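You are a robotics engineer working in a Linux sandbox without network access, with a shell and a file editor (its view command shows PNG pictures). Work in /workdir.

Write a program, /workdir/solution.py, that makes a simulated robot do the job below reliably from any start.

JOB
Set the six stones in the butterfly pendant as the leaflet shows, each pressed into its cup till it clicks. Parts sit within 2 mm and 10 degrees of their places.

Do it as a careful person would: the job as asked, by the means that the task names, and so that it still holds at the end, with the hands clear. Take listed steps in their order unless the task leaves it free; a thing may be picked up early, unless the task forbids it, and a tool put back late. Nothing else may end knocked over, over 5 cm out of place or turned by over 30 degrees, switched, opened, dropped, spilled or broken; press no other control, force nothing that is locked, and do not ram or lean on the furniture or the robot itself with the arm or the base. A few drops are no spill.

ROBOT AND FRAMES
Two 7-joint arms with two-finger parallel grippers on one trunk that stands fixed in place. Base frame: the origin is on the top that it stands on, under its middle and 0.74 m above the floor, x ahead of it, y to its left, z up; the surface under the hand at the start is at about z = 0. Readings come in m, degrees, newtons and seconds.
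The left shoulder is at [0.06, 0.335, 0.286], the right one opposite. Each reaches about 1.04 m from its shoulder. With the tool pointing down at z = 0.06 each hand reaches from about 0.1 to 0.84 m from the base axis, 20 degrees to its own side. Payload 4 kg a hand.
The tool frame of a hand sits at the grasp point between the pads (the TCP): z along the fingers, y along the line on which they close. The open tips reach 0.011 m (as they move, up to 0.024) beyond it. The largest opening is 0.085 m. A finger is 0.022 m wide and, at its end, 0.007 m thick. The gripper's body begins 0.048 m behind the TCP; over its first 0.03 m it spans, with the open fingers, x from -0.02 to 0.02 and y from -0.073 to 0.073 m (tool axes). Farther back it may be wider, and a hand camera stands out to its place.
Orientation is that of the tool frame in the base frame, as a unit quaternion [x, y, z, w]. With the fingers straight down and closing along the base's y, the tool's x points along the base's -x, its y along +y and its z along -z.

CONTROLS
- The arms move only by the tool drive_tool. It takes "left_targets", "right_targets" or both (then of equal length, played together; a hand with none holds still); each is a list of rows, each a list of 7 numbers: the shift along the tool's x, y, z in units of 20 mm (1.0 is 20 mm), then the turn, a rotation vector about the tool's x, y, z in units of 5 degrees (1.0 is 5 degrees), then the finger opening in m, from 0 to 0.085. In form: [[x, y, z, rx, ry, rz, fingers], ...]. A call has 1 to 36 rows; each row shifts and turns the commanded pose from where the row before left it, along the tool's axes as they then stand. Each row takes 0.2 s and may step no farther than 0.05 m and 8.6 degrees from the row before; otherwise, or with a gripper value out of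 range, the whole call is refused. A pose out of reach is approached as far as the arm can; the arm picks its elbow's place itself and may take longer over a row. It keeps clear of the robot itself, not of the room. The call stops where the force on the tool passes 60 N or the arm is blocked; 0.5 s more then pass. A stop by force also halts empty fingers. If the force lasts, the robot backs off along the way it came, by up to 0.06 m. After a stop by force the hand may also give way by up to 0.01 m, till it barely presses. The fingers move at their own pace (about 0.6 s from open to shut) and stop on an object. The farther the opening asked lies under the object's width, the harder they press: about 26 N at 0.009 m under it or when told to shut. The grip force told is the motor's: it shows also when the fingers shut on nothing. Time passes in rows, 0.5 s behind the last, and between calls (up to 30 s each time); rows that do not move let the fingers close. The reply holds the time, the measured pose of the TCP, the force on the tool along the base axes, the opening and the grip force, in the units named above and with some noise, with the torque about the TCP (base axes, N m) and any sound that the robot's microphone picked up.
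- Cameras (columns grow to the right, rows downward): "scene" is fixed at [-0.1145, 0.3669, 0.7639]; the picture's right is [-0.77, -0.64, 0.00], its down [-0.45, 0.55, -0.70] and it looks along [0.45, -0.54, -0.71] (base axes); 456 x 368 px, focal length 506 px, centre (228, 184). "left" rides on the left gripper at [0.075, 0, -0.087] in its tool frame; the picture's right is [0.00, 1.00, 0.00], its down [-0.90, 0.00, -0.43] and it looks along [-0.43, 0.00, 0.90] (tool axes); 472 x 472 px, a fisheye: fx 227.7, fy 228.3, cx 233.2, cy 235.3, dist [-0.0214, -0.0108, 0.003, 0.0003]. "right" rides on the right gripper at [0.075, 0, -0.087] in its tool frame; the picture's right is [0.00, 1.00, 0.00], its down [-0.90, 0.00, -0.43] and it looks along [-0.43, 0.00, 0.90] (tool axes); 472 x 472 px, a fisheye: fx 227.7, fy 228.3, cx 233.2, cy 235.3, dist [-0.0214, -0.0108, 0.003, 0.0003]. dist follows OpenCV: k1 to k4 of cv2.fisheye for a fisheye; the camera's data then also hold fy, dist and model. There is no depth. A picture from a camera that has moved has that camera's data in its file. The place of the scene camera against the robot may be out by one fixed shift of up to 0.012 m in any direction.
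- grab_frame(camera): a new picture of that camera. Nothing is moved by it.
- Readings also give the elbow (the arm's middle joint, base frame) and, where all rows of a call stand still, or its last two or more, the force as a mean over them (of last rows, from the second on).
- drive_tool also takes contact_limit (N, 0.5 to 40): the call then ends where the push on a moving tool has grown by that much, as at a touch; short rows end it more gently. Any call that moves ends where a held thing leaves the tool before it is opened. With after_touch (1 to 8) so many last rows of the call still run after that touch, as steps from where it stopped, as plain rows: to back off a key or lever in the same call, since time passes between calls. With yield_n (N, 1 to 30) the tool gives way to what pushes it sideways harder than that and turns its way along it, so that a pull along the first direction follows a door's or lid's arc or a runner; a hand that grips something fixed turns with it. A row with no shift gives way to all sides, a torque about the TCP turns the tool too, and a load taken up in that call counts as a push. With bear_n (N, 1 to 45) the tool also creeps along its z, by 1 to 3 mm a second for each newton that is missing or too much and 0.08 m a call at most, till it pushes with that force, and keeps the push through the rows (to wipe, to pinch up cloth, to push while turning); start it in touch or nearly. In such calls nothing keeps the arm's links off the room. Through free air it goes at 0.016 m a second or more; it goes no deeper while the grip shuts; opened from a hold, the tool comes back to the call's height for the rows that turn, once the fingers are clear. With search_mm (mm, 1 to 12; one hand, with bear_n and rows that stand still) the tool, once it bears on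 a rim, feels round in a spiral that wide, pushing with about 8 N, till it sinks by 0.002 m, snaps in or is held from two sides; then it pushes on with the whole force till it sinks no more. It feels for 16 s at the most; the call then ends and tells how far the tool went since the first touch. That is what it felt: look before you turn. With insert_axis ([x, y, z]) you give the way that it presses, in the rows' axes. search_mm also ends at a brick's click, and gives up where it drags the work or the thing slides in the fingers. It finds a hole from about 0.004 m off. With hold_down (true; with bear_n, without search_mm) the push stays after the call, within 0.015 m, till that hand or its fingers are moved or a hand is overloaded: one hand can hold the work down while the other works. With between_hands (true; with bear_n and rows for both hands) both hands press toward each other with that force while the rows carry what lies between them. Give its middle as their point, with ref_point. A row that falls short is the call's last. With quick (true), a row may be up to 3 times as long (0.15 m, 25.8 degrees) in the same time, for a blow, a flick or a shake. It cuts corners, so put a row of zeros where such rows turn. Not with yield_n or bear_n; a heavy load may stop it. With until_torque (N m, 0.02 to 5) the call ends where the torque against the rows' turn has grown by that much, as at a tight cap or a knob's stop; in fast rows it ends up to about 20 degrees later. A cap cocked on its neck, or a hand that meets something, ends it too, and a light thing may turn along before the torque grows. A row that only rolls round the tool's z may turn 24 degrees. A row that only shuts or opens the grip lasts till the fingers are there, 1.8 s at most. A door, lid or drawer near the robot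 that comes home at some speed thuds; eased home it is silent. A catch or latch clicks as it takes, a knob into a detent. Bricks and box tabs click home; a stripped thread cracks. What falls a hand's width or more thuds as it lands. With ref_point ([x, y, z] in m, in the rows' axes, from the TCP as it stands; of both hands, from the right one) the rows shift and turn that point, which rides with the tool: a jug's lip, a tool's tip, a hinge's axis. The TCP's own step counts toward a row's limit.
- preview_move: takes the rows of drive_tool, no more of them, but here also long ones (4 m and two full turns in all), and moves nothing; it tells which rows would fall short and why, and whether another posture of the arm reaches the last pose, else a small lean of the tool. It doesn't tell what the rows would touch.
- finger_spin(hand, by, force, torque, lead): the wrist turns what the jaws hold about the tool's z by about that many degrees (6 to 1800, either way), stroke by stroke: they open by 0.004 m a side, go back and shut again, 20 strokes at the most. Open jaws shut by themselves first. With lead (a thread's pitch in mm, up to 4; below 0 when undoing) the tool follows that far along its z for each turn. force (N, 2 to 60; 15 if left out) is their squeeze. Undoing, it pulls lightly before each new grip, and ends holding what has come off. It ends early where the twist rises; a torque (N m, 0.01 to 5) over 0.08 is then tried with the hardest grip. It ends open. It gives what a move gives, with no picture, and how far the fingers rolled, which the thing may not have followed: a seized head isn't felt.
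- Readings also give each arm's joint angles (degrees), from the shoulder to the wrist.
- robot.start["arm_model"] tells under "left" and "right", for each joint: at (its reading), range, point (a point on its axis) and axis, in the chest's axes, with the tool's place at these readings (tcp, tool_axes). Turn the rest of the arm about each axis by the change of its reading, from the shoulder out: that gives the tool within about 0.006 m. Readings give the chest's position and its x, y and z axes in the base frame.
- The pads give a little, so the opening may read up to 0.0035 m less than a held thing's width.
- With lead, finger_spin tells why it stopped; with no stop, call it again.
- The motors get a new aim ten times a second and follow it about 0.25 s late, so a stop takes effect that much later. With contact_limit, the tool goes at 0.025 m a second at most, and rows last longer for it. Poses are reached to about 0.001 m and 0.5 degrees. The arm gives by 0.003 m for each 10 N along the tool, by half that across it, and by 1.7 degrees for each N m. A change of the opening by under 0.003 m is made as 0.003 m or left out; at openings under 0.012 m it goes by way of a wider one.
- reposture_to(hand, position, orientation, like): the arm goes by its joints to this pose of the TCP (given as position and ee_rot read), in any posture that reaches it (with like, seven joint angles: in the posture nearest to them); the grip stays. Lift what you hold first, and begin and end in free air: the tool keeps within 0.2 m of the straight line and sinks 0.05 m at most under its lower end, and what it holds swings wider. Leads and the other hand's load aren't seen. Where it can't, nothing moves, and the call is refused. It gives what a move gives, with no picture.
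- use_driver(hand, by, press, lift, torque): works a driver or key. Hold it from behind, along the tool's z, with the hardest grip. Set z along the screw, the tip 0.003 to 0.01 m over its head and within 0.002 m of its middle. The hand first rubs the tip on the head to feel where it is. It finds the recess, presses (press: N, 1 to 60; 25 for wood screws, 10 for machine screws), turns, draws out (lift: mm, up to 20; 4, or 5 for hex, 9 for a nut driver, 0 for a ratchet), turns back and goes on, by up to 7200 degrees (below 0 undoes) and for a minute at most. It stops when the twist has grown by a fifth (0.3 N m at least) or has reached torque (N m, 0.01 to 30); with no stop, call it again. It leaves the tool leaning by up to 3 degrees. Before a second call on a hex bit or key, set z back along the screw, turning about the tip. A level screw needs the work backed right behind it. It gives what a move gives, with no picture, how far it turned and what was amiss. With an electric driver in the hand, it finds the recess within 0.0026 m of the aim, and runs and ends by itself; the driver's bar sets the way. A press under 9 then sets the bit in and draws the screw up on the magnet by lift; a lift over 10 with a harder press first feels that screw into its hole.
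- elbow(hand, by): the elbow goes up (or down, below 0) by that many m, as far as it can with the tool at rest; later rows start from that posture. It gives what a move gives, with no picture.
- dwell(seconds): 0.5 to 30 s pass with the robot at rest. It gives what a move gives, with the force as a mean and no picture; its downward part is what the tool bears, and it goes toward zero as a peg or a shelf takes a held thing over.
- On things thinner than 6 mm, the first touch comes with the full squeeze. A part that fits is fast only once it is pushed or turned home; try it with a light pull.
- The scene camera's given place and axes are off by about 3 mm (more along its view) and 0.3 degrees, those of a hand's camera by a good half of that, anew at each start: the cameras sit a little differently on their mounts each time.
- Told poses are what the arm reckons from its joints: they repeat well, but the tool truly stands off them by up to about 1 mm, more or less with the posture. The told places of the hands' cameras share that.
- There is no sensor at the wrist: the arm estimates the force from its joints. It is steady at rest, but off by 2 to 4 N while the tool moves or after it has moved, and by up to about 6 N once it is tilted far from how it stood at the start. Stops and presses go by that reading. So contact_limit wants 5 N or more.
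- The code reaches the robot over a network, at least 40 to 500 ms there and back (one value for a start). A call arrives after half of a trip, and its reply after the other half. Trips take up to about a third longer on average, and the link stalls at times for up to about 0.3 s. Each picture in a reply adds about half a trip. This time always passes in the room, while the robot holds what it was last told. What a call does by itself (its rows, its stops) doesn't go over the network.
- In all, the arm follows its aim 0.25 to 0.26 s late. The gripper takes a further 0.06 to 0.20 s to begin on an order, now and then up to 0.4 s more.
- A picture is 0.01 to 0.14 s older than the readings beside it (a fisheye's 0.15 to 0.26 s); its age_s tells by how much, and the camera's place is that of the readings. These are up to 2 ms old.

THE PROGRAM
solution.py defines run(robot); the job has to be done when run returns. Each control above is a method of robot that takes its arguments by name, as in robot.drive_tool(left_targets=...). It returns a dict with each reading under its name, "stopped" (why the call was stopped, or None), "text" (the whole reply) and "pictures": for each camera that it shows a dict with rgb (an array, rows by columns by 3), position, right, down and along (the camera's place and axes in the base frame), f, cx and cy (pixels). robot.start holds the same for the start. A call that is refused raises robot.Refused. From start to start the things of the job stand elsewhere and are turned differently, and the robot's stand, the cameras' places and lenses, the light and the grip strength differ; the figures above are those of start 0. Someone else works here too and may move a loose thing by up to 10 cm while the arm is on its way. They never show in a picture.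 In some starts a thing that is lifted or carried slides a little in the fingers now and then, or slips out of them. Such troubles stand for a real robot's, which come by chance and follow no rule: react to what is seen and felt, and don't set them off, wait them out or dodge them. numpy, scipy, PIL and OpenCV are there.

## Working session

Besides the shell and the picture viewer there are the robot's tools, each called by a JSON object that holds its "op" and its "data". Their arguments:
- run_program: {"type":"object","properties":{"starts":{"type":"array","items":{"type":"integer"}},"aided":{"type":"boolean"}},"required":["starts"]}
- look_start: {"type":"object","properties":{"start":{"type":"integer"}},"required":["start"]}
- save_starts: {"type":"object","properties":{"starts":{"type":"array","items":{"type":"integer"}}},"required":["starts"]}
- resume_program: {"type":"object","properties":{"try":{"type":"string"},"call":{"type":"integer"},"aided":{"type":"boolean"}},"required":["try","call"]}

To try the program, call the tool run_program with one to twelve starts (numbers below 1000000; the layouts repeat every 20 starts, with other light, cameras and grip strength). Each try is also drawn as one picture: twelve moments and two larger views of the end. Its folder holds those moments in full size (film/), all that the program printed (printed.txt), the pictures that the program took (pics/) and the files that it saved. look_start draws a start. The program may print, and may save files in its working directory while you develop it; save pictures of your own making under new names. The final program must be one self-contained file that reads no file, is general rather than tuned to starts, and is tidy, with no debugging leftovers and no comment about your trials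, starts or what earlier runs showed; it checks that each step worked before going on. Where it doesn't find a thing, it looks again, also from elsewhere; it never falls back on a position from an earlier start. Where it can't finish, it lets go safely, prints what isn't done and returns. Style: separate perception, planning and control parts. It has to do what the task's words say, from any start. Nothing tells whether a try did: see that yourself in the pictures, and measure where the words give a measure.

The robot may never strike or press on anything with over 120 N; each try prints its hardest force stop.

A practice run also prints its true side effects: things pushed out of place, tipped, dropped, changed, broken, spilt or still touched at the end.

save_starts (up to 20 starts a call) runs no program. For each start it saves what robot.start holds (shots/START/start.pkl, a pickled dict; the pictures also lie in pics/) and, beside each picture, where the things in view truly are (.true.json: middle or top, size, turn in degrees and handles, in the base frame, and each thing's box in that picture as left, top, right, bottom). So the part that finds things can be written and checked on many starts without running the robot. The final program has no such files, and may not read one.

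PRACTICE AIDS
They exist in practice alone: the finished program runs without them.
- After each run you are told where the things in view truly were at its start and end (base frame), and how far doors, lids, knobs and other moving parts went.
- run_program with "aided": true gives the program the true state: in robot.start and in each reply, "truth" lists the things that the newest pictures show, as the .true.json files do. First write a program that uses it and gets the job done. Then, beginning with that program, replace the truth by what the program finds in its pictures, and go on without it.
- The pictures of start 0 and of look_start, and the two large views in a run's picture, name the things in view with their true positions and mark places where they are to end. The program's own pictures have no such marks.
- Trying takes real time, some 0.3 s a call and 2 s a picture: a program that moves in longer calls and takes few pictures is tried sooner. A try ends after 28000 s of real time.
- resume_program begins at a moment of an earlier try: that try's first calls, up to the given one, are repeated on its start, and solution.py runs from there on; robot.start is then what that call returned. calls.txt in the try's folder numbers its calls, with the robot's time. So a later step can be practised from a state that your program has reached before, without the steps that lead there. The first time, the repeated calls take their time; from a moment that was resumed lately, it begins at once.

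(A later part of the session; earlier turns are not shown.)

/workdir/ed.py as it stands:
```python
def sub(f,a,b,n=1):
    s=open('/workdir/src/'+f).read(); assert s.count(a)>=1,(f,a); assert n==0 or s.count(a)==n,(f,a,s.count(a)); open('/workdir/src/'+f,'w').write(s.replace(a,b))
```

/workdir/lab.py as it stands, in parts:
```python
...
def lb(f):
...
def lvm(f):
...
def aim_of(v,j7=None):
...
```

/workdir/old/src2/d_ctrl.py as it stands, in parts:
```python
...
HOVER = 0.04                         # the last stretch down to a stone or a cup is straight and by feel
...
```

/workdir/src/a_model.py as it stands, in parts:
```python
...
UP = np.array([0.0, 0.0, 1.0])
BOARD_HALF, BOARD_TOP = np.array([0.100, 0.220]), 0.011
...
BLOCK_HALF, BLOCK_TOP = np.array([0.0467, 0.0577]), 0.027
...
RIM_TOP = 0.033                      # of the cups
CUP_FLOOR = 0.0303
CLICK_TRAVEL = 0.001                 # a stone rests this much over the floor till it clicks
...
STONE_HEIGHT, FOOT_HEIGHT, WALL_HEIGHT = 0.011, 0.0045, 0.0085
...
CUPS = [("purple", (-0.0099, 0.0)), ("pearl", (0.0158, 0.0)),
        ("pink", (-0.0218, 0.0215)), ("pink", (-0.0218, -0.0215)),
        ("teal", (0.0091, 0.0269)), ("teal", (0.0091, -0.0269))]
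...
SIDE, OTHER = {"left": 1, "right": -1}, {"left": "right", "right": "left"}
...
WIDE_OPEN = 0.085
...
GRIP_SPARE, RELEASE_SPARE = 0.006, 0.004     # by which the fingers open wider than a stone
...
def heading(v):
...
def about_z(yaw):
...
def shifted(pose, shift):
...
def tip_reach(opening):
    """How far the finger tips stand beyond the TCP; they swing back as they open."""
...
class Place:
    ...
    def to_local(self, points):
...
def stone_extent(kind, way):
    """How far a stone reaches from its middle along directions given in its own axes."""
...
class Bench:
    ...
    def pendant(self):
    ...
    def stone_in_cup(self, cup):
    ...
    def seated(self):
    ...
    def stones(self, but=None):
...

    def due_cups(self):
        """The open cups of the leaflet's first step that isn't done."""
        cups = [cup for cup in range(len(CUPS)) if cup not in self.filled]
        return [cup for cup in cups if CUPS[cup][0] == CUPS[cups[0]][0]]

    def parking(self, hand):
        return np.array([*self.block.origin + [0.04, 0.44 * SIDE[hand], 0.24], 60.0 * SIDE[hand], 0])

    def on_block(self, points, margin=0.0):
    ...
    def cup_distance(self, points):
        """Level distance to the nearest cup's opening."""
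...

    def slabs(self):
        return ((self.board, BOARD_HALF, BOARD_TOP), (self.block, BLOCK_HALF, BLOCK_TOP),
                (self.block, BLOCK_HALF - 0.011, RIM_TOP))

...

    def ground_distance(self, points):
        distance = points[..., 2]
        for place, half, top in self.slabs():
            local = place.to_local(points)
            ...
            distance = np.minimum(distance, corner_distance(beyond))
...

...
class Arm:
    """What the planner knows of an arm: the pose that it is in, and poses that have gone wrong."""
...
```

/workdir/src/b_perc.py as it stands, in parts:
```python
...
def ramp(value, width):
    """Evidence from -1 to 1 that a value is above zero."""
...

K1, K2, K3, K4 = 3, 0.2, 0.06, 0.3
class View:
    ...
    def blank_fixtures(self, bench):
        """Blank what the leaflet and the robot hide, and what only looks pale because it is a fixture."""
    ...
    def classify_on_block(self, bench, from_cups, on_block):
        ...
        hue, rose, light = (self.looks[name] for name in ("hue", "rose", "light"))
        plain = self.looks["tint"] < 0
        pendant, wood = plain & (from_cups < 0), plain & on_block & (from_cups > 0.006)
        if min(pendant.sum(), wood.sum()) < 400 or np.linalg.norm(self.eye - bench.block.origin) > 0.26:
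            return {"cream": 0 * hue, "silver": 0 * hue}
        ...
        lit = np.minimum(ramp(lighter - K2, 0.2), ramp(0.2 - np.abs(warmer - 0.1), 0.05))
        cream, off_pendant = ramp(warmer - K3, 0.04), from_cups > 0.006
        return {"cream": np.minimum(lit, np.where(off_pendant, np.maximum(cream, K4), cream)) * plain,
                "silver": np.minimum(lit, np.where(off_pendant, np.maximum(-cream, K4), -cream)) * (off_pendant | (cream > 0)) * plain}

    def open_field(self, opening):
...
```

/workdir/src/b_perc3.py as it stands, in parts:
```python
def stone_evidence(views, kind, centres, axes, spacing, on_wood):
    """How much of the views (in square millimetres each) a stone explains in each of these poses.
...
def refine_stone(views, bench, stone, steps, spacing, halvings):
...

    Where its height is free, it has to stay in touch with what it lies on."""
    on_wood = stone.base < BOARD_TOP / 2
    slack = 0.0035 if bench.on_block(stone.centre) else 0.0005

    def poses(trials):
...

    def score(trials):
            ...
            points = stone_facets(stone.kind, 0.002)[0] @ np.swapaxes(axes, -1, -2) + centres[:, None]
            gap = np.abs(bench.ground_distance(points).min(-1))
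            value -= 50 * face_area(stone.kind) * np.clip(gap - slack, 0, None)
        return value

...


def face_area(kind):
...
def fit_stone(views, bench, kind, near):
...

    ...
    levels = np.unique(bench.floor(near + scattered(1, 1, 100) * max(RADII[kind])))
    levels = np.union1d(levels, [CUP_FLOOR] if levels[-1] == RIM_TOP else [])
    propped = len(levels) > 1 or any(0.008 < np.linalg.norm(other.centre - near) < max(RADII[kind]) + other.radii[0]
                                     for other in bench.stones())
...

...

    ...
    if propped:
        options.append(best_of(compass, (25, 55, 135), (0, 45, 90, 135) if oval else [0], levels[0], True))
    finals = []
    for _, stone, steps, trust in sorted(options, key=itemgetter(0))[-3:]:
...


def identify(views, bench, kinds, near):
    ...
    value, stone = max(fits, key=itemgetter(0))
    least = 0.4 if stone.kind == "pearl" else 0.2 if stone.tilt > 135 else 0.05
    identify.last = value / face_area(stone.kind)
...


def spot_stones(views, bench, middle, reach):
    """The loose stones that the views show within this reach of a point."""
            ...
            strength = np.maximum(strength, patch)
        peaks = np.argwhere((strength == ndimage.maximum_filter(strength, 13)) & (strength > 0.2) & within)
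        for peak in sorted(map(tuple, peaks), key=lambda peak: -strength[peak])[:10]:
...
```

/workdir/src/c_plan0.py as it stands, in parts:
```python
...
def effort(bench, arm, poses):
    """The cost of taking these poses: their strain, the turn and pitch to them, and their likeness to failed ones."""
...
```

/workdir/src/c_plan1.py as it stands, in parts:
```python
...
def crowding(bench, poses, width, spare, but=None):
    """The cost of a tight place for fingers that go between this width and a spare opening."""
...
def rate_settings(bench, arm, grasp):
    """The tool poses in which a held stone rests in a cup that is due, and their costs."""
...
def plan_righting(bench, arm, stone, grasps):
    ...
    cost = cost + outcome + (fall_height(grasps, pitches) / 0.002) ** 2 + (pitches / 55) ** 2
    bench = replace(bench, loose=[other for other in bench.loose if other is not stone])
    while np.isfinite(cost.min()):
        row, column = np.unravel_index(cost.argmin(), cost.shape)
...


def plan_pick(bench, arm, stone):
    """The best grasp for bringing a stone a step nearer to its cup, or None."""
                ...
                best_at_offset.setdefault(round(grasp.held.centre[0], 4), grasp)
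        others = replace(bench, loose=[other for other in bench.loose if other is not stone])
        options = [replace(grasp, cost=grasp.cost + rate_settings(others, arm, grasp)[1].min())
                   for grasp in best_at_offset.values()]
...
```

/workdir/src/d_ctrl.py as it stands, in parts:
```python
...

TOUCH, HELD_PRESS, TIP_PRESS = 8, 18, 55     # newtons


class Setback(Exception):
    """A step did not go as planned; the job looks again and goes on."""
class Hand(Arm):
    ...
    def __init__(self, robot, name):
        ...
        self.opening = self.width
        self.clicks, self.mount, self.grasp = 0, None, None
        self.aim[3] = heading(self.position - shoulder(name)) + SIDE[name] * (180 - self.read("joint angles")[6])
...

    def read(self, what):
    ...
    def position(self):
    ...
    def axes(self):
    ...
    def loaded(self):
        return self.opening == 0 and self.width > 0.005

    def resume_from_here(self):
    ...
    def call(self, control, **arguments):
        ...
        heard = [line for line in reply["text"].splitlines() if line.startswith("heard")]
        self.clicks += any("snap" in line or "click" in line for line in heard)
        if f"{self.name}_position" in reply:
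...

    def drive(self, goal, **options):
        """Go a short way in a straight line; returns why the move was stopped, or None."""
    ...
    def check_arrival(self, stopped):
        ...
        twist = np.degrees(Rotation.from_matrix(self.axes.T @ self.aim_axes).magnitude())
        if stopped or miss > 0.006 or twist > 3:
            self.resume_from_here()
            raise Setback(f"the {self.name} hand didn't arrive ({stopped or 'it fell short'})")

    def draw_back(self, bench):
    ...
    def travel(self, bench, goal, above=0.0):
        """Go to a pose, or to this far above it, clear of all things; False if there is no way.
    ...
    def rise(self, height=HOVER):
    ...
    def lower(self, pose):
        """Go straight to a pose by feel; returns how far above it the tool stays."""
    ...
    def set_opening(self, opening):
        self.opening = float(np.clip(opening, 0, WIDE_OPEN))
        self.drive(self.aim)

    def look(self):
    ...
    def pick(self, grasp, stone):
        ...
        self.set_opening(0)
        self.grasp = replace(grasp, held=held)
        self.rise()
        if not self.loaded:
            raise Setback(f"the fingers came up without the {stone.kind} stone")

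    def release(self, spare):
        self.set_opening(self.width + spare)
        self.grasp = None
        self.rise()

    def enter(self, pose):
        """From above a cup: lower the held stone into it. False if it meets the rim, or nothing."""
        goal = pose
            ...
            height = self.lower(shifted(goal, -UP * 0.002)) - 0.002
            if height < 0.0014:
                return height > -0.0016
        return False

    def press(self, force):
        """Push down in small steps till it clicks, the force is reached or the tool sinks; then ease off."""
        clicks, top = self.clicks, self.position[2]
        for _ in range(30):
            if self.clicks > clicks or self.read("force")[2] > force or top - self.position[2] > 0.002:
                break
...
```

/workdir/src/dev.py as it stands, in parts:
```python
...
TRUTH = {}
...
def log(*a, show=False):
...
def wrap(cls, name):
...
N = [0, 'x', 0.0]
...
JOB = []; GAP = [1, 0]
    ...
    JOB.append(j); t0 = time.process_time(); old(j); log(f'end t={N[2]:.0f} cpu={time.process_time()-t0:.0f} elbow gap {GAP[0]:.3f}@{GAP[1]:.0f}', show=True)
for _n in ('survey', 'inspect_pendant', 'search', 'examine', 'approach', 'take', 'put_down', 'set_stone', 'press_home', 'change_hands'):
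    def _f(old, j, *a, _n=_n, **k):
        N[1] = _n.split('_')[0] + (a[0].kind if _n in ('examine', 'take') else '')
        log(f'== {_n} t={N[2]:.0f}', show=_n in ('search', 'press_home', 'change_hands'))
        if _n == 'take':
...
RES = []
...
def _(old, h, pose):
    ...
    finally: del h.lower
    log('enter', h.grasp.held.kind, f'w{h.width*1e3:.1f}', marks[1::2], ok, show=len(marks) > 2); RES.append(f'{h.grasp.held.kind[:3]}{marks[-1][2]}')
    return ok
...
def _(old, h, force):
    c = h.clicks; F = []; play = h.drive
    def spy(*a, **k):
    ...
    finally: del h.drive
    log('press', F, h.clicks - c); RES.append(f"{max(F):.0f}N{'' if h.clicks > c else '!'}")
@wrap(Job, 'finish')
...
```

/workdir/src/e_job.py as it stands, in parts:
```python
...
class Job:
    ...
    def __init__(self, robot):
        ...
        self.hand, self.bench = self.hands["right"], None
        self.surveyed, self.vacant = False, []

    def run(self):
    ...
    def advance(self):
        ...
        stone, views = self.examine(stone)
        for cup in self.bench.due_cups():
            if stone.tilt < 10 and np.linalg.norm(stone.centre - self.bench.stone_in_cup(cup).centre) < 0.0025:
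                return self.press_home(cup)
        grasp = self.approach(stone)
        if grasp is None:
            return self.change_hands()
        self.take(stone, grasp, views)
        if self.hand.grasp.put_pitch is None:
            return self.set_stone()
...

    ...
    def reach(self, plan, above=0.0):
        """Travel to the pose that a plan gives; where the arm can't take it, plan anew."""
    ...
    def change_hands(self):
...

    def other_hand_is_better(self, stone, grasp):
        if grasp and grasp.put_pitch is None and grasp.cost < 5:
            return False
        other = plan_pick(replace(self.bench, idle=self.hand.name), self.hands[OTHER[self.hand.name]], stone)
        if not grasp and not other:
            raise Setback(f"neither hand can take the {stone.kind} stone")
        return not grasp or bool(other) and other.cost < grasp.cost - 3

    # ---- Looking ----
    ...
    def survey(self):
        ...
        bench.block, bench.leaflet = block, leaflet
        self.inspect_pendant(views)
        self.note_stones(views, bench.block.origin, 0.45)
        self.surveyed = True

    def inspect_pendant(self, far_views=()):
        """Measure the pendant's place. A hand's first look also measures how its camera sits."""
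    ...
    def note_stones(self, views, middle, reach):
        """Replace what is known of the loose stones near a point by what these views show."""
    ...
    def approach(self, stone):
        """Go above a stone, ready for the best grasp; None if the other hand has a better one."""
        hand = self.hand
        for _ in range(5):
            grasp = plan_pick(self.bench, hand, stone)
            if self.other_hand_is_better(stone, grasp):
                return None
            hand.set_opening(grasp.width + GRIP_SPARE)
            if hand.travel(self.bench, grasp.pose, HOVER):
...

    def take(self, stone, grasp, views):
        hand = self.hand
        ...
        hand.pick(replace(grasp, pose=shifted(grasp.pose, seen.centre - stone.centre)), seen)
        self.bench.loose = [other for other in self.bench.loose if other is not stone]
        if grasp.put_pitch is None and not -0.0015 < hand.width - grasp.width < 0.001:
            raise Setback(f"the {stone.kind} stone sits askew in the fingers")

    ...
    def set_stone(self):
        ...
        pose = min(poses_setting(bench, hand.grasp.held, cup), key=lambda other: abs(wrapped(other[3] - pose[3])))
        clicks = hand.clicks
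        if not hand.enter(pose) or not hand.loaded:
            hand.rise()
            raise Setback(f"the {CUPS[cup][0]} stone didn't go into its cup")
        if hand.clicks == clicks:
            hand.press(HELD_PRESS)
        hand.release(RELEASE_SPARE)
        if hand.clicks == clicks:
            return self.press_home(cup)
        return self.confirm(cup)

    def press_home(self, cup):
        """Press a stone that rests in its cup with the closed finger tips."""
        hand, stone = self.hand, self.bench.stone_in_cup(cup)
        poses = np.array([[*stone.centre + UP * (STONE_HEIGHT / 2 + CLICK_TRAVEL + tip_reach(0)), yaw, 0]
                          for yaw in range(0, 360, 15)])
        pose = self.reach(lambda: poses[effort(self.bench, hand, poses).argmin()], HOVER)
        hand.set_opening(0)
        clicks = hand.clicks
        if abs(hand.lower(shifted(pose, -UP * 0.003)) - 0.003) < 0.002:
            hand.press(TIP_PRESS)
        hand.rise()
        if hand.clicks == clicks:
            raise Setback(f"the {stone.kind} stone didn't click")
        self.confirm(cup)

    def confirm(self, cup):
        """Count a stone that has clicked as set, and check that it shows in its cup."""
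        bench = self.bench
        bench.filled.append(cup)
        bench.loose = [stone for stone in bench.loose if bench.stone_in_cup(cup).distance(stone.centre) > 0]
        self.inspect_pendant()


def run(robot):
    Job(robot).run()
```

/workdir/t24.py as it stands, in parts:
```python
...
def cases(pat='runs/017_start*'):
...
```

View /workdir/v/a.png

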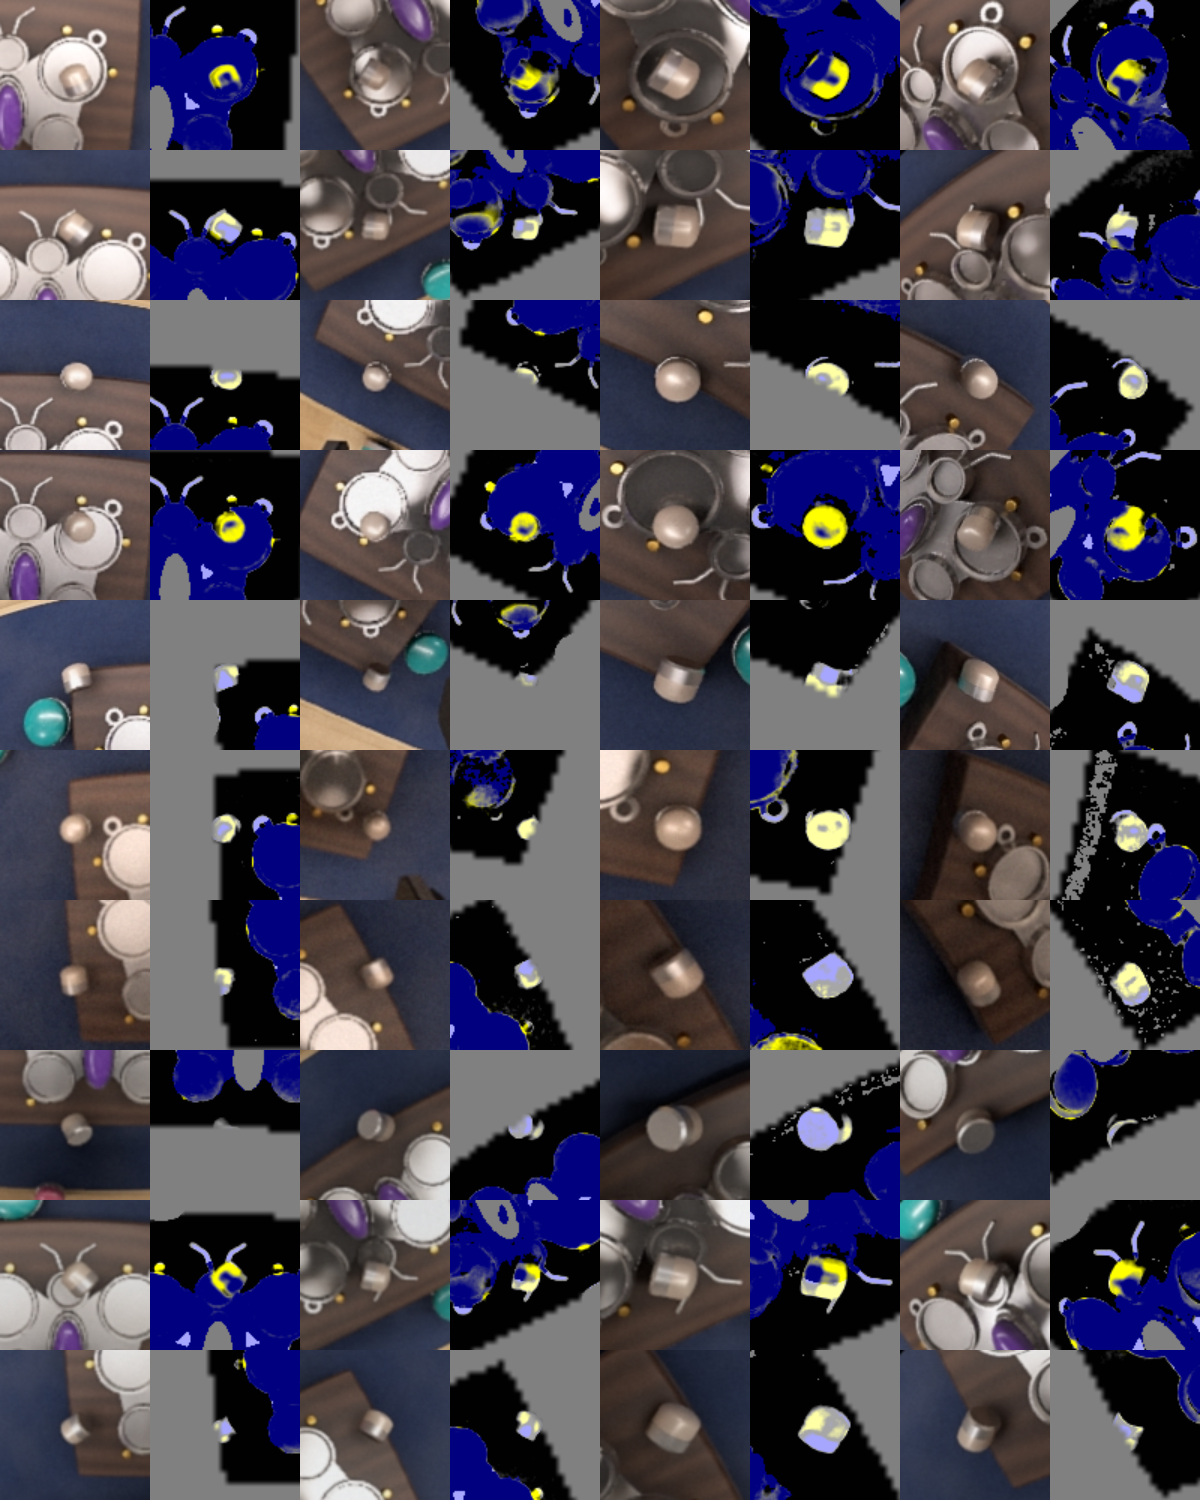

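```bash
cd /workdir && python3 - <<'E'
from ed import sub
sub('b_perc.py','''        cream, off_pendant = ramp(warmer - K3, 0.04), from_cups > 0.006
        return {"cream": np.minimum(lit, np.where(off_pendant, np.maximum(cream, K4), cream)) * plain,
                "silver": np.minimum(lit, np.where(off_pendant, np.maximum(-cream, K4), -cream)) * (off_pendant | (cream > 0)) * plain}
''','''        warm, off_pendant = ramp(warmer - K3, 0.04), from_cups > 0.006
        cream = np.minimum(lit, np.where(off_pendant, np.maximum(warm, K4), warm))
        return {"cream": ndimage.grey_closing(ndimage.grey_opening(cream, 2), K5),
                "silver": np.where(off_pendant, np.minimum(lit, np.maximum(-warm, K4)), -K6 * np.abs(np.minimum(lit, 0)))}
''')
sub('b_perc.py','K1, K2, K3, K4 = 3, 0.2, 0.06, 0.3','K1, K2, K3, K4, K5, K6 = 3, 0.2, 0.06, 0.6, 7, 1')
sub('b_perc3.py','least = 0.4 if stone.kind == "pearl" else 0.2 if stone.tilt > 135 else 0.05','''least = 0.2 if stone.tilt > 135 else 0.05
    if stone.kind == "pearl":
        least = 0.25 if stone.base > BLOCK_TOP - 0.004 else 0.4''')
sub('b_perc3.py','(strength > 0.2)','(strength > 0.17)')
E
python3 t26.py; cat > t27.py <<'E'
from lab import *
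out=[]
for r in sorted(glob.glob('runs/01[456]_start*')):
    fs=sorted(glob.glob(r+'/snap_*inspect*'));G=[]
    for f in fs:
        n=int(f.split('snap_')[1][:3])
        if G and n==G[-1][-1][0]+1: G[-1].append((n,f))
        else: G.append([(n,f)])
    row=[]
    for g in G[1:]:
        b=lb(g[0][1])
        if len(b.filled)>2: continue
        V=[lvm(f).blank_fixtures(b) for _,f in g]
        if 1 in b.filled:
            s=b.stone_in_cup(1);row.append('seated %.2f'%(stone_evidence(V,'pearl',s.centre[None],s.axes[None],.001,False)[0]/face_area('pearl')))
            b.filled=[0]
        b.loose=[];spot_stones.log.clear();R=[s for s in spot_stones(V,b,b.block.origin,.07) if s.kind=='pearl']
        row.append(str([(l[0][0],l[2],l[4]) for l in spot_stones.log if l[0] in('cream','pale')])+str([(np.round((s.centre-b.stone_in_cup(1).centre)*1e3,1).tolist(),round(s.tilt)) for s in R]))
    print(r[5:],*row)
E
python3 t27.py
```

```text
start1 1 pend true tilt 90 [([-0.9, 0.2, 0.8], 90)] [('cream', 0.23, 0.26)]
start1 1 close true tilt 90 [([-0.7, -0.0, 0.8], 90)] [('cream', 0.37, 0.36)]
start1 2 pend true tilt 90 [([-0.8, 1.0, 3.8], 90)] [('cream', 0.34, 0.42)]
start1 2 close true tilt 90 [([-0.5, 0.7, 2.7], 90)] [('cream', 0.41, 0.4)]
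start12 1 pend true tilt 0 [([3.6, -2.7, -15.5], 90), ([0.8, -0.2, 0.0], 0)] [('pale', 0.56, 0.42), ('cream', 0.33, 0.78)]
start12 1 close true tilt 0 [([0.2, 0.0, 0.0], 0)] [('pale', 0.37, -0.34), ('cream', 0.52, 0.59)]
start12 2 pend true tilt 23 [([0.3, -1.8, 1.2], 61)] [('cream', 0.47, 0.63)]
start12 2 close true tilt 23 [([0.4, -0.7, -0.7], 0)] [('cream', 0.54, 0.66)]
start12 3 pend true tilt 90 [([0.2, 0.8, 0.5], 90)] [('cream', 0.39, 0.59)]
start12 3 close true tilt 90 [([-0.1, 0.5, 3.8], 90)] [('pale', 0.18, -0.05), ('cream', 0.41, 0.53)]
start19 1 pend true tilt 0 [([-0.3, 1.3, 0.5], 90)] [('pale', 0.18, 0.24), ('cream', 0.44, 0.53)]
start19 1 close true tilt 0 [([-0.5, 0.5, 0.0], 0)] [('pale', 0.23, -0.35), ('cream', 0.63, 0.58)]
start19 5 pend true tilt 90 [([-1.0, 1.7, 0.5], 90)] [('pale', 0.28, 0.58), ('cream', 0.38, 0.6)]
start19 5 close true tilt 90 [([-0.8, 0.6, 2.7], 19)] [('pale', 0.67, -0.46), ('cream', 0.57, 0.55), ('cream', 0.25, -0.07)]
start9 1 pend true tilt 144 [([-1.5, -0.4, 0.5], 90)] [('pale', 0.73, 0.35), ('cream', 0.27, 0.62)]
start9 1 close true tilt 144 [([-0.2, -0.7, 1.1], 103)] [('pale', 0.42, 0.62), ('pale', 0.35, 0.62), ('cream', 0.31, 0.27)]
start9 2 pend true tilt 90 [([-0.4, -0.5, 0.5], 90)] [('cream', 0.3, 0.44)]
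start9 2 close true tilt 90 [([-0.5, -0.8, 0.5], 90)] [('cream', 0.49, 0.41)]
start9 4 pend true tilt 90 [([-0.1, 0.7, 0.5], 90)] [('pale', 0.17, 0.84), ('cream', 0.37, 0.43)]
start9 4 close true tilt 90 [([-0.4, -0.2, 0.5], 90)] [('pale', 0.53, -0.5), ('cream', 0.42, 0.51)]
014_start13 [][] [][] [][] seated 0.41 [('c', 0.35, 0.47)][([0.5, 0.9, 0.0], 0)]
014_start18 [][] [][] [][] seated 0.55 [('c', 0.52, 0.57)][([0.6, 0.1, -0.0], 0)]
015_start0 [][] seated 0.01 [('c', 0.18, 0.1)][]
015_start1 [][] seated 0.58 [('c', 0.55, 0.61)][([0.4, 0.5, 0.0], 0)]
015_start2 [][] seated 0.44 [('c', 0.5, 0.46)][([-0.1, -0.4, 0.0], 0)]
015_start4 [][] seated 0.09 [][]
015_start5 [][] [][] seated 0.46 [('c', 0.38, 0.47)][([-0.2, 0.3, 0.0], 0)]
015_start7 [][] [][] [('c', 0.2, -0.01)][] seated 0.18 [('c', 0.23, 0.21)][] seated 0.27 [('c', 0.44, 0.32), ('c', 0.24, -0.11)][([-0.7, -0.5, 0.0], 0)]
016_start10 [][] [][] seated 0.18 [('c', 0.22, 0.19)][]
016_start11 [][] [][] seated 0.36 [('c', 0.35, 0.37)][([-0.4, -0.0, 0.0], 0)]
016_start12 [][] [][] seated 0.04 [('c', 0.17, 0.11)][]
016_start14 [][] seated 0.19 [('c', 0.23, 0.21)][]
016_start15 [][] seated 0.49 [('c', 0.48, 0.51)][([0.2, 0.6, 0.0], 0)] seated 0.36 [('c', 0.44, 0.36)][([0.4, -0.2, 0.6], 19)] seated 0.12 [('c', 0.2, 0.17)][] seated 0.32 [('c', 0.41, 0.33)][([0.2, -0.1, 0.5], 19)]
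016_start16 [][] seated 0.53 [('c', 0.55, 0.56)][([0.7, 0.1, 0.0], 0)]
016_start19 [][] seated 0.73 [('c', 0.6, 0.74)][([-0.1, 0.1, 2.7], 0)] seated 0.04 [('c', 0.51, 0.18), ('c', 0.18, -0.17)][] seated 0.54 [('c', 0.55, 0.67)][([-1.3, -0.9, 0.0], 0)]
016_start8 [][] seated 0.71 [('c', 0.56, 0.73), ('c', 0.36, 0.06), ('c', 0.24, 0.02)][([0.4, 0.4, 0.0], 0)]
016_start9 [][] seated 0.25 [('c', 0.27, 0.28)][([-0.7, 0.2, 0.0], 0)]
```

```bash
cd /workdir && python3 - <<'E'
from ed import sub
sub('b_perc.py','''        plain = self.looks["tint"] < 0
''','''        unclipped = self.lens["rgb"].max(-1) < 250
        plain = (self.looks["tint"] < 0) & unclipped
''')
sub('b_perc.py','min(pendant.sum(), wood.sum()) < 400','min(pendant.sum(), wood.sum()) < 100')
sub('b_perc.py','warm, off_pendant = ramp(warmer - K3, 0.04),','warm, off_pendant = ramp(warmer - K3, 0.04) * unclipped,')
sub('b_perc3.py','''    slack = 0.0035 if bench.on_block(stone.centre) else 0.0005
''','')
sub('b_perc3.py','''            gap = np.abs(bench.ground_distance(points).min(-1))
            value -= 50 * face_area(stone.kind) * np.clip(gap - slack, 0, None)
''','''            afloat = np.min([bench.ground_distance(points)] + [seated.distance(points) for seated in bench.seated()], 0)
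            sunk = -bench.ground_distance(points, pendant=False)
            value -= 50 * face_area(stone.kind) * np.clip(np.maximum(afloat.min(-1), sunk.max(-1)) - 0.0005, 0, None)
''')
sub('b_perc3.py','''    levels = np.union1d(levels, [CUP_FLOOR] if levels[-1] == RIM_TOP else [])
''','''    if levels[-1] == RIM_TOP:
        levels = np.union1d(levels, [BLOCK_TOP, CUP_FLOOR, CUP_FLOOR + STONE_HEIGHT][:3 if bench.filled else 2])
''')
sub('b_perc3.py','''(0, 45, 90, 135) if oval else [0], levels[0], True))''','''(0, 45, 90, 135) if oval else [0],
                               RIM_TOP if levels[-1] >= RIM_TOP else levels[0], True))''')
sub('a_model.py','''    def slabs(self):
        return ((self.board, BOARD_HALF, BOARD_TOP), (self.block, BLOCK_HALF, BLOCK_TOP),
                (self.block, BLOCK_HALF - 0.011, RIM_TOP))''','''    def slabs(self, pendant=True):
        """The board, the block and a box round the pendant: their places, half sizes and tops."""
        return ((self.board, BOARD_HALF, BOARD_TOP), (self.block, BLOCK_HALF, BLOCK_TOP),
                (self.block, BLOCK_HALF - 0.011, RIM_TOP))[:3 if pendant else 2]''')
sub('a_model.py','''    def ground_distance(self, points):
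        distance = points[..., 2]
        for place, half, top in self.slabs():''','''    def ground_distance(self, points, pendant=True):
        distance = points[..., 2]
        for place, half, top in self.slabs(pendant):''')
E
python3 t26.py | grep close; python3 t27.py | cut -c1-200
```

```text
start1 1 close true tilt 90 [([-0.7, 0.0, 0.8], 90)] [('cream', 0.37, 0.33)]
start1 2 close true tilt 90 [([-0.4, 0.7, 0.5], 90)] [('cream', 0.35, 0.49)]
start12 1 close true tilt 0 [([0.2, 0.0, 0.0], 0)] [('pale', 0.37, -0.34), ('cream', 0.52, 0.59)]
start12 2 close true tilt 23 [([0.4, -0.7, -0.7], 0)] [('cream', 0.54, 0.65)]
start12 3 close true tilt 90 [([-0.4, 0.6, 2.2], 30)] [('pale', 0.18, -0.41), ('cream', 0.41, 0.55)]
start19 1 close true tilt 0 [([-0.5, 0.5, 0.0], 0)] [('pale', 0.23, -0.35), ('cream', 0.59, 0.57)]
start19 5 close true tilt 90 [([-1.5, 1.0, 0.5], 90)] [('pale', 0.67, -0.46), ('cream', 0.57, 0.48), ('cream', 0.25, -0.07)]
start9 1 close true tilt 144 [([-0.5, -0.6, 1.0], 103)] [('pale', 0.42, 0.62), ('pale', 0.35, 0.62), ('cream', 0.31, 0.28)]
start9 2 close true tilt 90 [([-0.5, -0.8, 0.5], 90)] [('cream', 0.49, 0.41)]
start9 4 close true tilt 90 [([-0.4, -0.2, 0.5], 90)] [('pale', 0.53, -0.5), ('cream', 0.42, 0.51)]
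014_start13 [][] [][] [][] seated 0.40 [('c', 0.33, 0.5)][([0.6, 1.2, -3.3], 0)]
014_start18 [][] [][] [][] seated 0.52 [('c', 0.55, 0.56)][([0.7, 0.2, -0.0], 0)]
015_start0 [][] seated 0.02 [('c', 0.18, 0.1)][]
015_start1 [][] seated 0.55 [('c', 0.45, 0.58)][([0.3, 0.4, 0.0], 0)]
015_start2 [][] seated 0.38 [('c', 0.46, 0.4)][([-0.2, -0.5, 0.0], 0)]
015_start4 [][] seated 0.15 [('c', 0.26, 0.2)][]
015_start5 [][] [][] seated 0.46 [('c', 0.38, 0.48)][([0.1, 0.4, -3.3], 0)]
015_start7 [][] [][] [('c', 0.2, -0.01)][] seated 0.18 [('c', 0.23, 0.22)][] seated 0.27 [('c', 0.44, 0.32), ('c', 0.24, -0.11)][([-0.7, -0.5, 0.0], 0)]
016_start10 [][] [][] seated 0.17 [('c', 0.29, 0.21)][]
016_start11 [][] [][] seated 0.36 [('c', 0.32, 0.37)][([-0.6, 0.0, -1.2], 31)]
016_start12 [][] [][] seated 0.21 [('c', 0.26, 0.25)][([0.3, -0.1, -1.5], 31)]
016_start14 [][] seated 0.16 [][]
016_start15 [][] seated 0.12 [('c', 0.18, 0.16)][] seated 0.36 [('c', 0.44, 0.36)][([-0.1, -0.2, 0.0], 0)] seated -0.03 [('c', 0.2, 0.08)][] seated 0.19 [][]
016_start16 [][] seated 0.42 [('c', 0.45, 0.45)][([0.6, 0.2, 2.7], 0)]
016_start19 [][] seated 0.57 [('c', 0.3, 0.58)][([-0.2, -0.2, 2.7], 0)] seated 0.02 [('c', 0.51, 0.27), ('c', 0.18, -0.15)][([1.8, 2.3, -3.3], 0)] seated 0.54 [('c', 0.55, 0.69)][([-1.3, -0.9, 0.0], 0
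016_start8 [][] seated 0.01 [][]
016_start9 [][] seated 0.25 [('c', 0.27, 0.29)][([-1.2, -0.2, -1.2], 31)]
```

```bash
cd /workdir && python3 - <<'E'
from ed import sub
sub('b_perc3.py','''        levels = np.union1d(levels, [BLOCK_TOP, CUP_FLOOR, CUP_FLOOR + STONE_HEIGHT][:3 if bench.filled else 2])
''','''        levels = np.union1d(levels, [CUP_FLOOR, CUP_FLOOR if bench.cup_distance(near) < 0.004 else BLOCK_TOP,
                                     CUP_FLOOR + STONE_HEIGHT * bool(bench.filled)])
''')
sub('b_perc3.py','''            sunk = -bench.ground_distance(points, pendant=False)
''','''            sunk = np.maximum(-bench.ground_distance(points, pendant=False), lowest - points[..., 2])
''')
sub('b_perc3.py','''    on_wood = stone.base < BOARD_TOP / 2
''','''    on_wood = stone.base < BOARD_TOP / 2
    lowest = CUP_FLOOR if bench.cup_distance(stone.centre) < 0.004 else 0.0
''')
E
cat > t28.py <<'E'
from lab import *
from collections import defaultdict
S=defaultdict(list)
for r in sorted(glob.glob('runs/01[456]_start*')):
    fs=sorted(glob.glob(r+'/snap_*inspect*'));G=[]
    for f in fs:
        n=int(f.split('snap_')[1][:3])
        if G and n==G[-1][-1][0]+1: G[-1].append((n,f))
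        else: G.append([(n,f)])
    for g in G[1:]:
        b=lb(g[0][1])
        V=[lvm(f).blank_fixtures(b) for _,f in g]
        for c in range(6):
            s=b.stone_in_cup(c)
            S[s.kind,c in b.filled].append(max(stone_evidence([v],s.kind,s.centre[None],s.axes[None],.001,False)[0] for v in V)/face_area(s.kind))
for k in sorted(S): print(k,len(S[k]),np.round(np.percentile(S[k],[0,5,50,95,100]),2))
E
python3 t28.py
```

```text
('pearl', False) 27 [-1.04 -1.04 -1.01 -0.26 -0.24]
('pearl', True) 107 [-0.33 -0.11  0.49  0.79  0.86]
('pink', False) 129 [-1.03 -1.03 -1.03 -1.01 -1.01]
('pink', True) 139 [0.58 0.74 0.89 0.97 1.  ]
('purple', False) 5 [-1.02 -1.02 -1.02  0.33  0.66]
('purple', True) 129 [0.4  0.48 0.8  0.9  0.95]
('teal', False) 215 [-1.02 -1.02 -1.01 -1.   -1.  ]
('teal', True) 53 [0.74 0.77 0.84 0.89 0.92]
```

```bash
cd /workdir && python3 - <<'E'
from ed import sub
# control
sub('d_ctrl.py','self.clicks, self.mount, self.grasp = 0, None, None','self.clicked, self.mount, self.grasp = False, None, None')
sub('d_ctrl.py','return self.opening == 0 and self.width > 0.005','return self.grasp is not None and self.width > 0.005')
sub('d_ctrl.py','self.clicks += any(','self.clicked |= any(')
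sub('d_ctrl.py','''        if stopped or miss > 0.006 or twist > 3:
            self.resume_from_here()
            raise Setback(f"the {self.name} hand didn't arrive ({stopped or 'it fell short'})")
''','''        if self.grasp and not self.loaded:
            kind, self.grasp = self.grasp.held.kind, None
            self.resume_from_here()
            raise Setback(f"the {kind} stone is no longer in the fingers")
        if stopped or miss > 0.006 or twist > 3:
            self.resume_from_here()
            raise Setback(f"the {self.name} hand didn't arrive ({stopped or 'it fell short'})")
''')
sub('d_ctrl.py','''        self.opening = float(np.clip(opening, 0, WIDE_OPEN))
''','''        self.opening, self.grasp = float(np.clip(opening, 0, WIDE_OPEN)), None
''')
sub('d_ctrl.py','''        self.grasp = replace(grasp, held=held)
        self.rise()
        if not self.loaded:
            raise Setback(f"the fingers came up without the {stone.kind} stone")
''','''        self.grasp, self.clicked = replace(grasp, held=held), False
        self.rise()
''')
sub('d_ctrl.py','''        self.set_opening(self.width + spare)
        self.grasp = None
''','''        self.set_opening(self.width + spare)
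''')
sub('d_ctrl.py','''        """From above a cup: lower the held stone into it. False if it meets the rim, or nothing."""''','''        """From above a cup: lower the held stone into it; returns how far above the pose it meets something."""''')
sub('d_ctrl.py','''            if height < 0.0014:
                return height > -0.0016
        return False
''','''            if height < RIM_STEP or self.clicked:
                break
        return height
''')
sub('d_ctrl.py','''        clicks, top = self.clicks, self.position[2]
''','''        top = self.position[2]
''')
sub('d_ctrl.py','if self.clicks > clicks or','if self.clicked or')
sub('d_ctrl.py','''TIP_PRESS = 8, 18, 55     # newtons
''','''TIP_PRESS = 8, 18, 55     # newtons
RIM_STEP = 0.0014                            # a held stone that stops higher than this may stand on the rim
''')
# job
sub('e_job.py','self.surveyed, self.vacant = False, []','self.surveyed, self.vacant, self.vain_presses = False, [], 0')
sub('e_job.py','''        for cup in self.bench.due_cups():
            if stone.tilt < 10 and np.linalg.norm(stone.centre - self.bench.stone_in_cup(cup).centre) < 0.0025:
                return self.press_home(cup)
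        grasp = self.approach(stone)
        if grasp is None:
            return self.change_hands()
        self.take(stone, grasp, views)
''','''        cup = self.bench.cup_holding(stone)
        if cup is not None and self.vain_presses < 2:
            return self.press_home(cup)
        grasp = self.approach(stone)
        if grasp is None:
            return None
        self.take(stone, grasp, views)
''')
sub('a_model.py','''    def parking(self, hand):''','''    def cup_holding(self, stone):
        """The cup, of those that are due, in which a stone stands; or None."""
        for cup in self.due_cups():
            seat = self.stone_in_cup(cup)
            lined_up = stone.tilt < 10 and (not stone.oval or abs(stone.axes[:, 0] @ seat.axes[:, 0]) > 0.99)
            if lined_up and np.linalg.norm(stone.centre - seat.centre) < 0.0025:
                return cup
        return None

    def parking(self, hand):''')
sub('e_job.py','''    def other_hand_is_better(self, stone, grasp):
        if grasp and grasp.put_pitch is None and grasp.cost < 5:
            return False
        other = plan_pick(replace(self.bench, idle=self.hand.name), self.hands[OTHER[self.hand.name]], stone)
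        if not grasp and not other:
            raise Setback(f"neither hand can take the {stone.kind} stone")
        return not grasp or bool(other) and other.cost < grasp.cost - 3
''','''    def other_hand_is_better(self, stone, grasp):
        if grasp and grasp.put_pitch is None and grasp.cost < 5:
            return False
        other = plan_pick(replace(self.bench, idle=self.hand.name), self.hands[OTHER[self.hand.name]], stone)
        return other is not None and (grasp is None or other.cost < grasp.cost - 3)
''')
sub('e_job.py','''        """Go above a stone, ready for the best grasp; None if the other hand has a better one."""
        hand = self.hand
        for _ in range(5):
            grasp = plan_pick(self.bench, hand, stone)
            if self.other_hand_is_better(stone, grasp):
                return None
''','''        """Go above a stone, ready for the best grasp. Returns None where something else had to come
        first: a change of hands, or a nudge for a stone that the fingers can't get round."""
        hand = self.hand
        for _ in range(5):
            grasp = plan_pick(self.bench, hand, stone)
            if self.other_hand_is_better(stone, grasp):
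                return self.change_hands()
            if grasp is None:
                return self.nudge(stone)
''')
sub('e_job.py','''    def take(self, stone, grasp, views):''','''    def nudge(self, stone):
        """Push a stone to a freer place with the closed finger tips."""
        hand, self.surveyed = self.hand, False
        stroke = plan_nudge(self.bench, hand, stone)
        if stroke is None:
            self.change_hands()
            raise Setback(f"the {hand.name} hand can't get at the {stone.kind} stone")
        hand.set_opening(0)
        if hand.travel(self.bench, stroke[0], HOVER):
            if hand.lower(stroke[0]) < 0.0015:
                hand.drive(stroke[1], contact_limit=TOUCH)
            hand.rise()
            hand.shunned.append(stroke[0])

    def take(self, stone, grasp, views):''')
sub('e_job.py','''        self.bench.loose = [other for other in self.bench.loose if other is not stone]
''','''        self.bench.loose, self.vain_presses = self.bench.without(stone).loose, 0
''')
sub('a_model.py','''    def due_cups(self):''','''    def without(self, stone):
        return replace(self, loose=[other for other in self.loose if other is not stone])

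    def due_cups(self):''')
sub('c_plan1.py','''    bench = replace(bench, loose=[other for other in bench.loose if other is not stone])
''','''    bench = bench.without(stone)
''')
sub('c_plan1.py','''        others = replace(bench, loose=[other for other in bench.loose if other is not stone])
''','')
sub('c_plan1.py','rate_settings(others,','rate_settings(bench.without(stone),')
sub('e_job.py','''        clicks = hand.clicks
        if not hand.enter(pose) or not hand.loaded:
            hand.rise()
            raise Setback(f"the {CUPS[cup][0]} stone didn't go into its cup")
        if hand.clicks == clicks:
            hand.press(HELD_PRESS)
        hand.release(RELEASE_SPARE)
        if hand.clicks == clicks:
            return self.press_home(cup)
        return self.confirm(cup)
''','''        height = hand.enter(pose)
        if not hand.clicked and not (hand.loaded and -0.0016 < height < 0.005):
            hand.rise()
            raise Setback(f"the {CUPS[cup][0]} stone didn't go into its cup")
        if height < RIM_STEP:
            hand.press(HELD_PRESS)
        hand.release(RELEASE_SPARE)
        if not hand.clicked and height >= RIM_STEP:
            raise Setback(f"the {CUPS[cup][0]} stone has slid in the fingers or stands on its cup's rim")
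        self.press_home(cup)
''')
s=open('/workdir/src/e_job.py').read()
a=s.index('    def press_home');b=s.index('def run(robot)')
s=s[:a]+'''    def press_home(self, cup):
        """Press a stone that stands in its cup with the closed finger tips, unless it has clicked already."""
        hand, stone = self.hand, self.bench.stone_in_cup(cup)
        if not hand.clicked:
            poses = np.array([[*stone.centre + UP * (STONE_HEIGHT / 2 + CLICK_TRAVEL + tip_reach(0)), yaw, 0]
                              for yaw in range(0, 360, 15)])
            pose = self.reach(lambda: poses[effort(self.bench, hand, poses).argmin()], HOVER)
            hand.set_opening(0)
            if abs(hand.lower(shifted(pose, -UP * 0.003)) - 0.003) < 0.002:
                hand.press(TIP_PRESS)
            hand.rise()
        if not hand.clicked:
            self.vain_presses += 1
            raise Setback(f"the {stone.kind} stone didn't click")
        self.confirm(cup)

    def confirm(self, cup):
        """Count a stone that has clicked as set, unless its cup then shows empty."""
        bench = self.bench
        bench.filled.append(cup)
        bench.loose = [stone for stone in bench.loose if bench.stone_in_cup(cup).distance(stone.centre) > 0]
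        self.hand.clicked, self.vain_presses = False, 0
        if cup_is_empty([view.blank_fixtures(bench) for view in self.inspect_pendant()], bench, cup):
            bench.filled.remove(cup)
            raise Setback(f"the {CUPS[cup][0]} stone didn't stay in its cup")


'''+s[b:]
open('/workdir/src/e_job.py','w').write(s)
sub('e_job.py','''        self.inspect_pendant(views)
        self.note_stones(views, bench.block.origin, 0.45)''','''        self.note_stones(views + self.inspect_pendant(views), bench.block.origin, 0.45)''')
sub('b_perc3.py','''def spot_stones(views''','''def cup_is_empty(views, bench, cup):
    """Whether all views speak clearly against a stone in this cup."""
    seat = bench.stone_in_cup(cup)
    return all(stone_evidence([view], seat.kind, seat.centre[None], seat.axes[None], 0.001, False)[0]
               < -0.6 * face_area(seat.kind) for view in views)


def spot_stones(views''')
s=open('/workdir/src/c_plan1.py').read()
s+='''

def plan_nudge(bench, arm, stone):
    """The first and last pose of a level stroke of the closed finger tips that pushes a stone the freest way, or None."""
    top = stone.centre[2] + stone_extent(stone.kind, stone.axes[2])
    yaw, turn, depth = np.array(list(product(range(0, 360, 15), (90, -90), (0.0025, 0.004, 0.006, 0.008)))).T
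    ways = about_z(yaw + turn)[:, :, 0]
    starts = stone.centre * [1, 1, 0] - ways * (stone_extent(stone.kind, -ways @ stone.axes)[:, None] + 0.011)
    starts[:, 2] = top - depth + tip_reach(0)
    strokes = np.array([np.column_stack([starts + ways * length, yaw, 0 * yaw]) for length in (0, 0.015, 0.03)])
    ahead = stone.centre + ways * np.linspace(0.006, 0.036, 6)[:, None, None]
    cost = (sum(effort(bench, arm, poses) + crowding(bench, poses, 0, 0, stone) for poses in strokes) / 3 - depth / 0.004
            + np.clip(0.012 - bench.distance(ahead, stone), 0, None).mean(0) / 0.0005)
    return strokes[::2, cost.argmin()] if np.isfinite(cost.min()) else None
'''
open('/workdir/src/c_plan1.py','w').write(s)
# dev
sub('dev.py',"'press_home', 'change_hands'):\n    def","'press_home', 'change_hands', 'nudge'):\n    def")
sub('dev.py',"show=_n in ('search', 'press_home', 'change_hands'))","show=_n in ('search', 'nudge'))")
sub('dev.py',"c = h.clicks; F = []","F = [0]")
sub('dev.py',"""log('press', F, h.clicks - c); RES.append(f"{max(F):.0f}N{'' if h.clicks > c else '!'}")""","""log('press', F, h.clicked); RES.append(f"{max(F):.0f}N{'' if h.clicked else '!'}")""")
sub('dev.py',"log('enter', h.grasp.held.kind, f'w{h.width*1e3:.1f}', marks[1::2], ok,","log('enter', h.grasp.held.kind, f'w{h.width*1e3:.1f}', marks[1::2],")
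E
cat > src/x4.py <<'E'

DROPS = Counter(); RNG = []
@wrap(Hand, 'enter')
def _(old, h, pose):
    kind = h.grasp.held.kind; n = len(JOB[0].bench.filled)
    if not RNG: RNG.append(np.random.default_rng(int(abs(pose[0] * 1e7 + pose[1] * 1e8))))
    if DROPS[n] >= (2 if kind == 'pearl' else 1): return old(h, pose)
    DROPS[n] += 1
    off = RNG[0].normal(0, RNG[0].choice([0.002, 0.008, 0.016]), 2)
    h.drive(shifted(h.aim, [*off, 0])); h.set_opening(h.width + 0.012); N[1] = 'dropped'; h.look()
    b = JOB[0].bench
    T = [t for t in TRUTH['last'] if kind in t['name'] and all(np.linalg.norm(t['centre'] - s.centre) > 0.003 for s in b.stones())]
    log('DROP', kind, f't={N[2]:.0f}', [(np.round(b.block.to_local(t['centre']) * 1e3).astype(int).tolist(), t['tilt']) for t in T], show=True)
    raise Setback('test drop')
E
python3 build.py dev x4; cat > t29.py <<'E'
from t24 import *
for r,i,fs,b,c,t in cases():
    if not b.on_block(c,.002): continue
    b.loose=[s for s in b.loose if s.kind!='pearl']
    V=[lvm(f).blank_fixtures(b) for f in fs[2:]]
    s=[s for s in spot_stones(V,b,c,.045) if s.kind=='pearl'][0];b.loose.append(s)
    a=Arm(V[-1].hand,aim_of(V[-1]));g=plan_pick(b,a,s);n=plan_nudge(b,a,s)
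    print(r[9:],i,b.block.to_local(s.centre).round(4),round(s.tilt),g and (g.pose[3:],g.put_pitch,round(g.cost,1)),'| nudge',None if n is None else (round(heading(n[1,:3]-n[0,:3])),round(n[0,2]-.024,4)))
E
python3 t29.py
```

```text
start1 1 [ 0.0066 -0.0274  0.0363] 90 None | nudge (-120, np.float64(0.0361))
start1 2 [ 0.0279 -0.0106  0.033 ] 90 None | nudge (15, np.float64(0.0363))
start12 1 [ 0.045  -0.0207  0.0325] 0 (array([180.,   0.]), np.int64(0), np.float64(9.6)) | nudge (0, np.float64(0.0353))
start12 2 [ 0.0162 -0.0224  0.0358] 0 (array([270.,   0.]), np.int64(0), np.float64(10.8)) | nudge (0, np.float64(0.0371))
start12 3 [0.0424 0.0529 0.0347] 30 (array([172.8, -24. ]), np.int64(4), np.float64(10.2)) | nudge (90, np.float64(0.0368))
start19 1 [0.0246 0.0531 0.0325] 0 (array([270.,   8.]), np.int64(8), np.float64(11.1)) | nudge (90, np.float64(0.0353))
start19 5 [-0.0125  0.0547  0.033 ] 90 (array([260.2,   8. ]), np.int64(8), np.float64(40.0)) | nudge (90, np.float64(0.0363))
start9 1 [-0.045   0.0094  0.0335] 103 (array([180.,   0.]), np.int64(0), np.float64(43.0)) | nudge (-150, np.float64(0.0363))
start9 2 [ 0.0219 -0.0038  0.039 ] 90 (array([220.7,   0. ]), np.int64(72), np.float64(14.7)) | nudge (0, np.float64(0.0423))
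start9 4 [-0.019   0.0527  0.033 ] 90 None | nudge (90, np.float64(0.0363))
```

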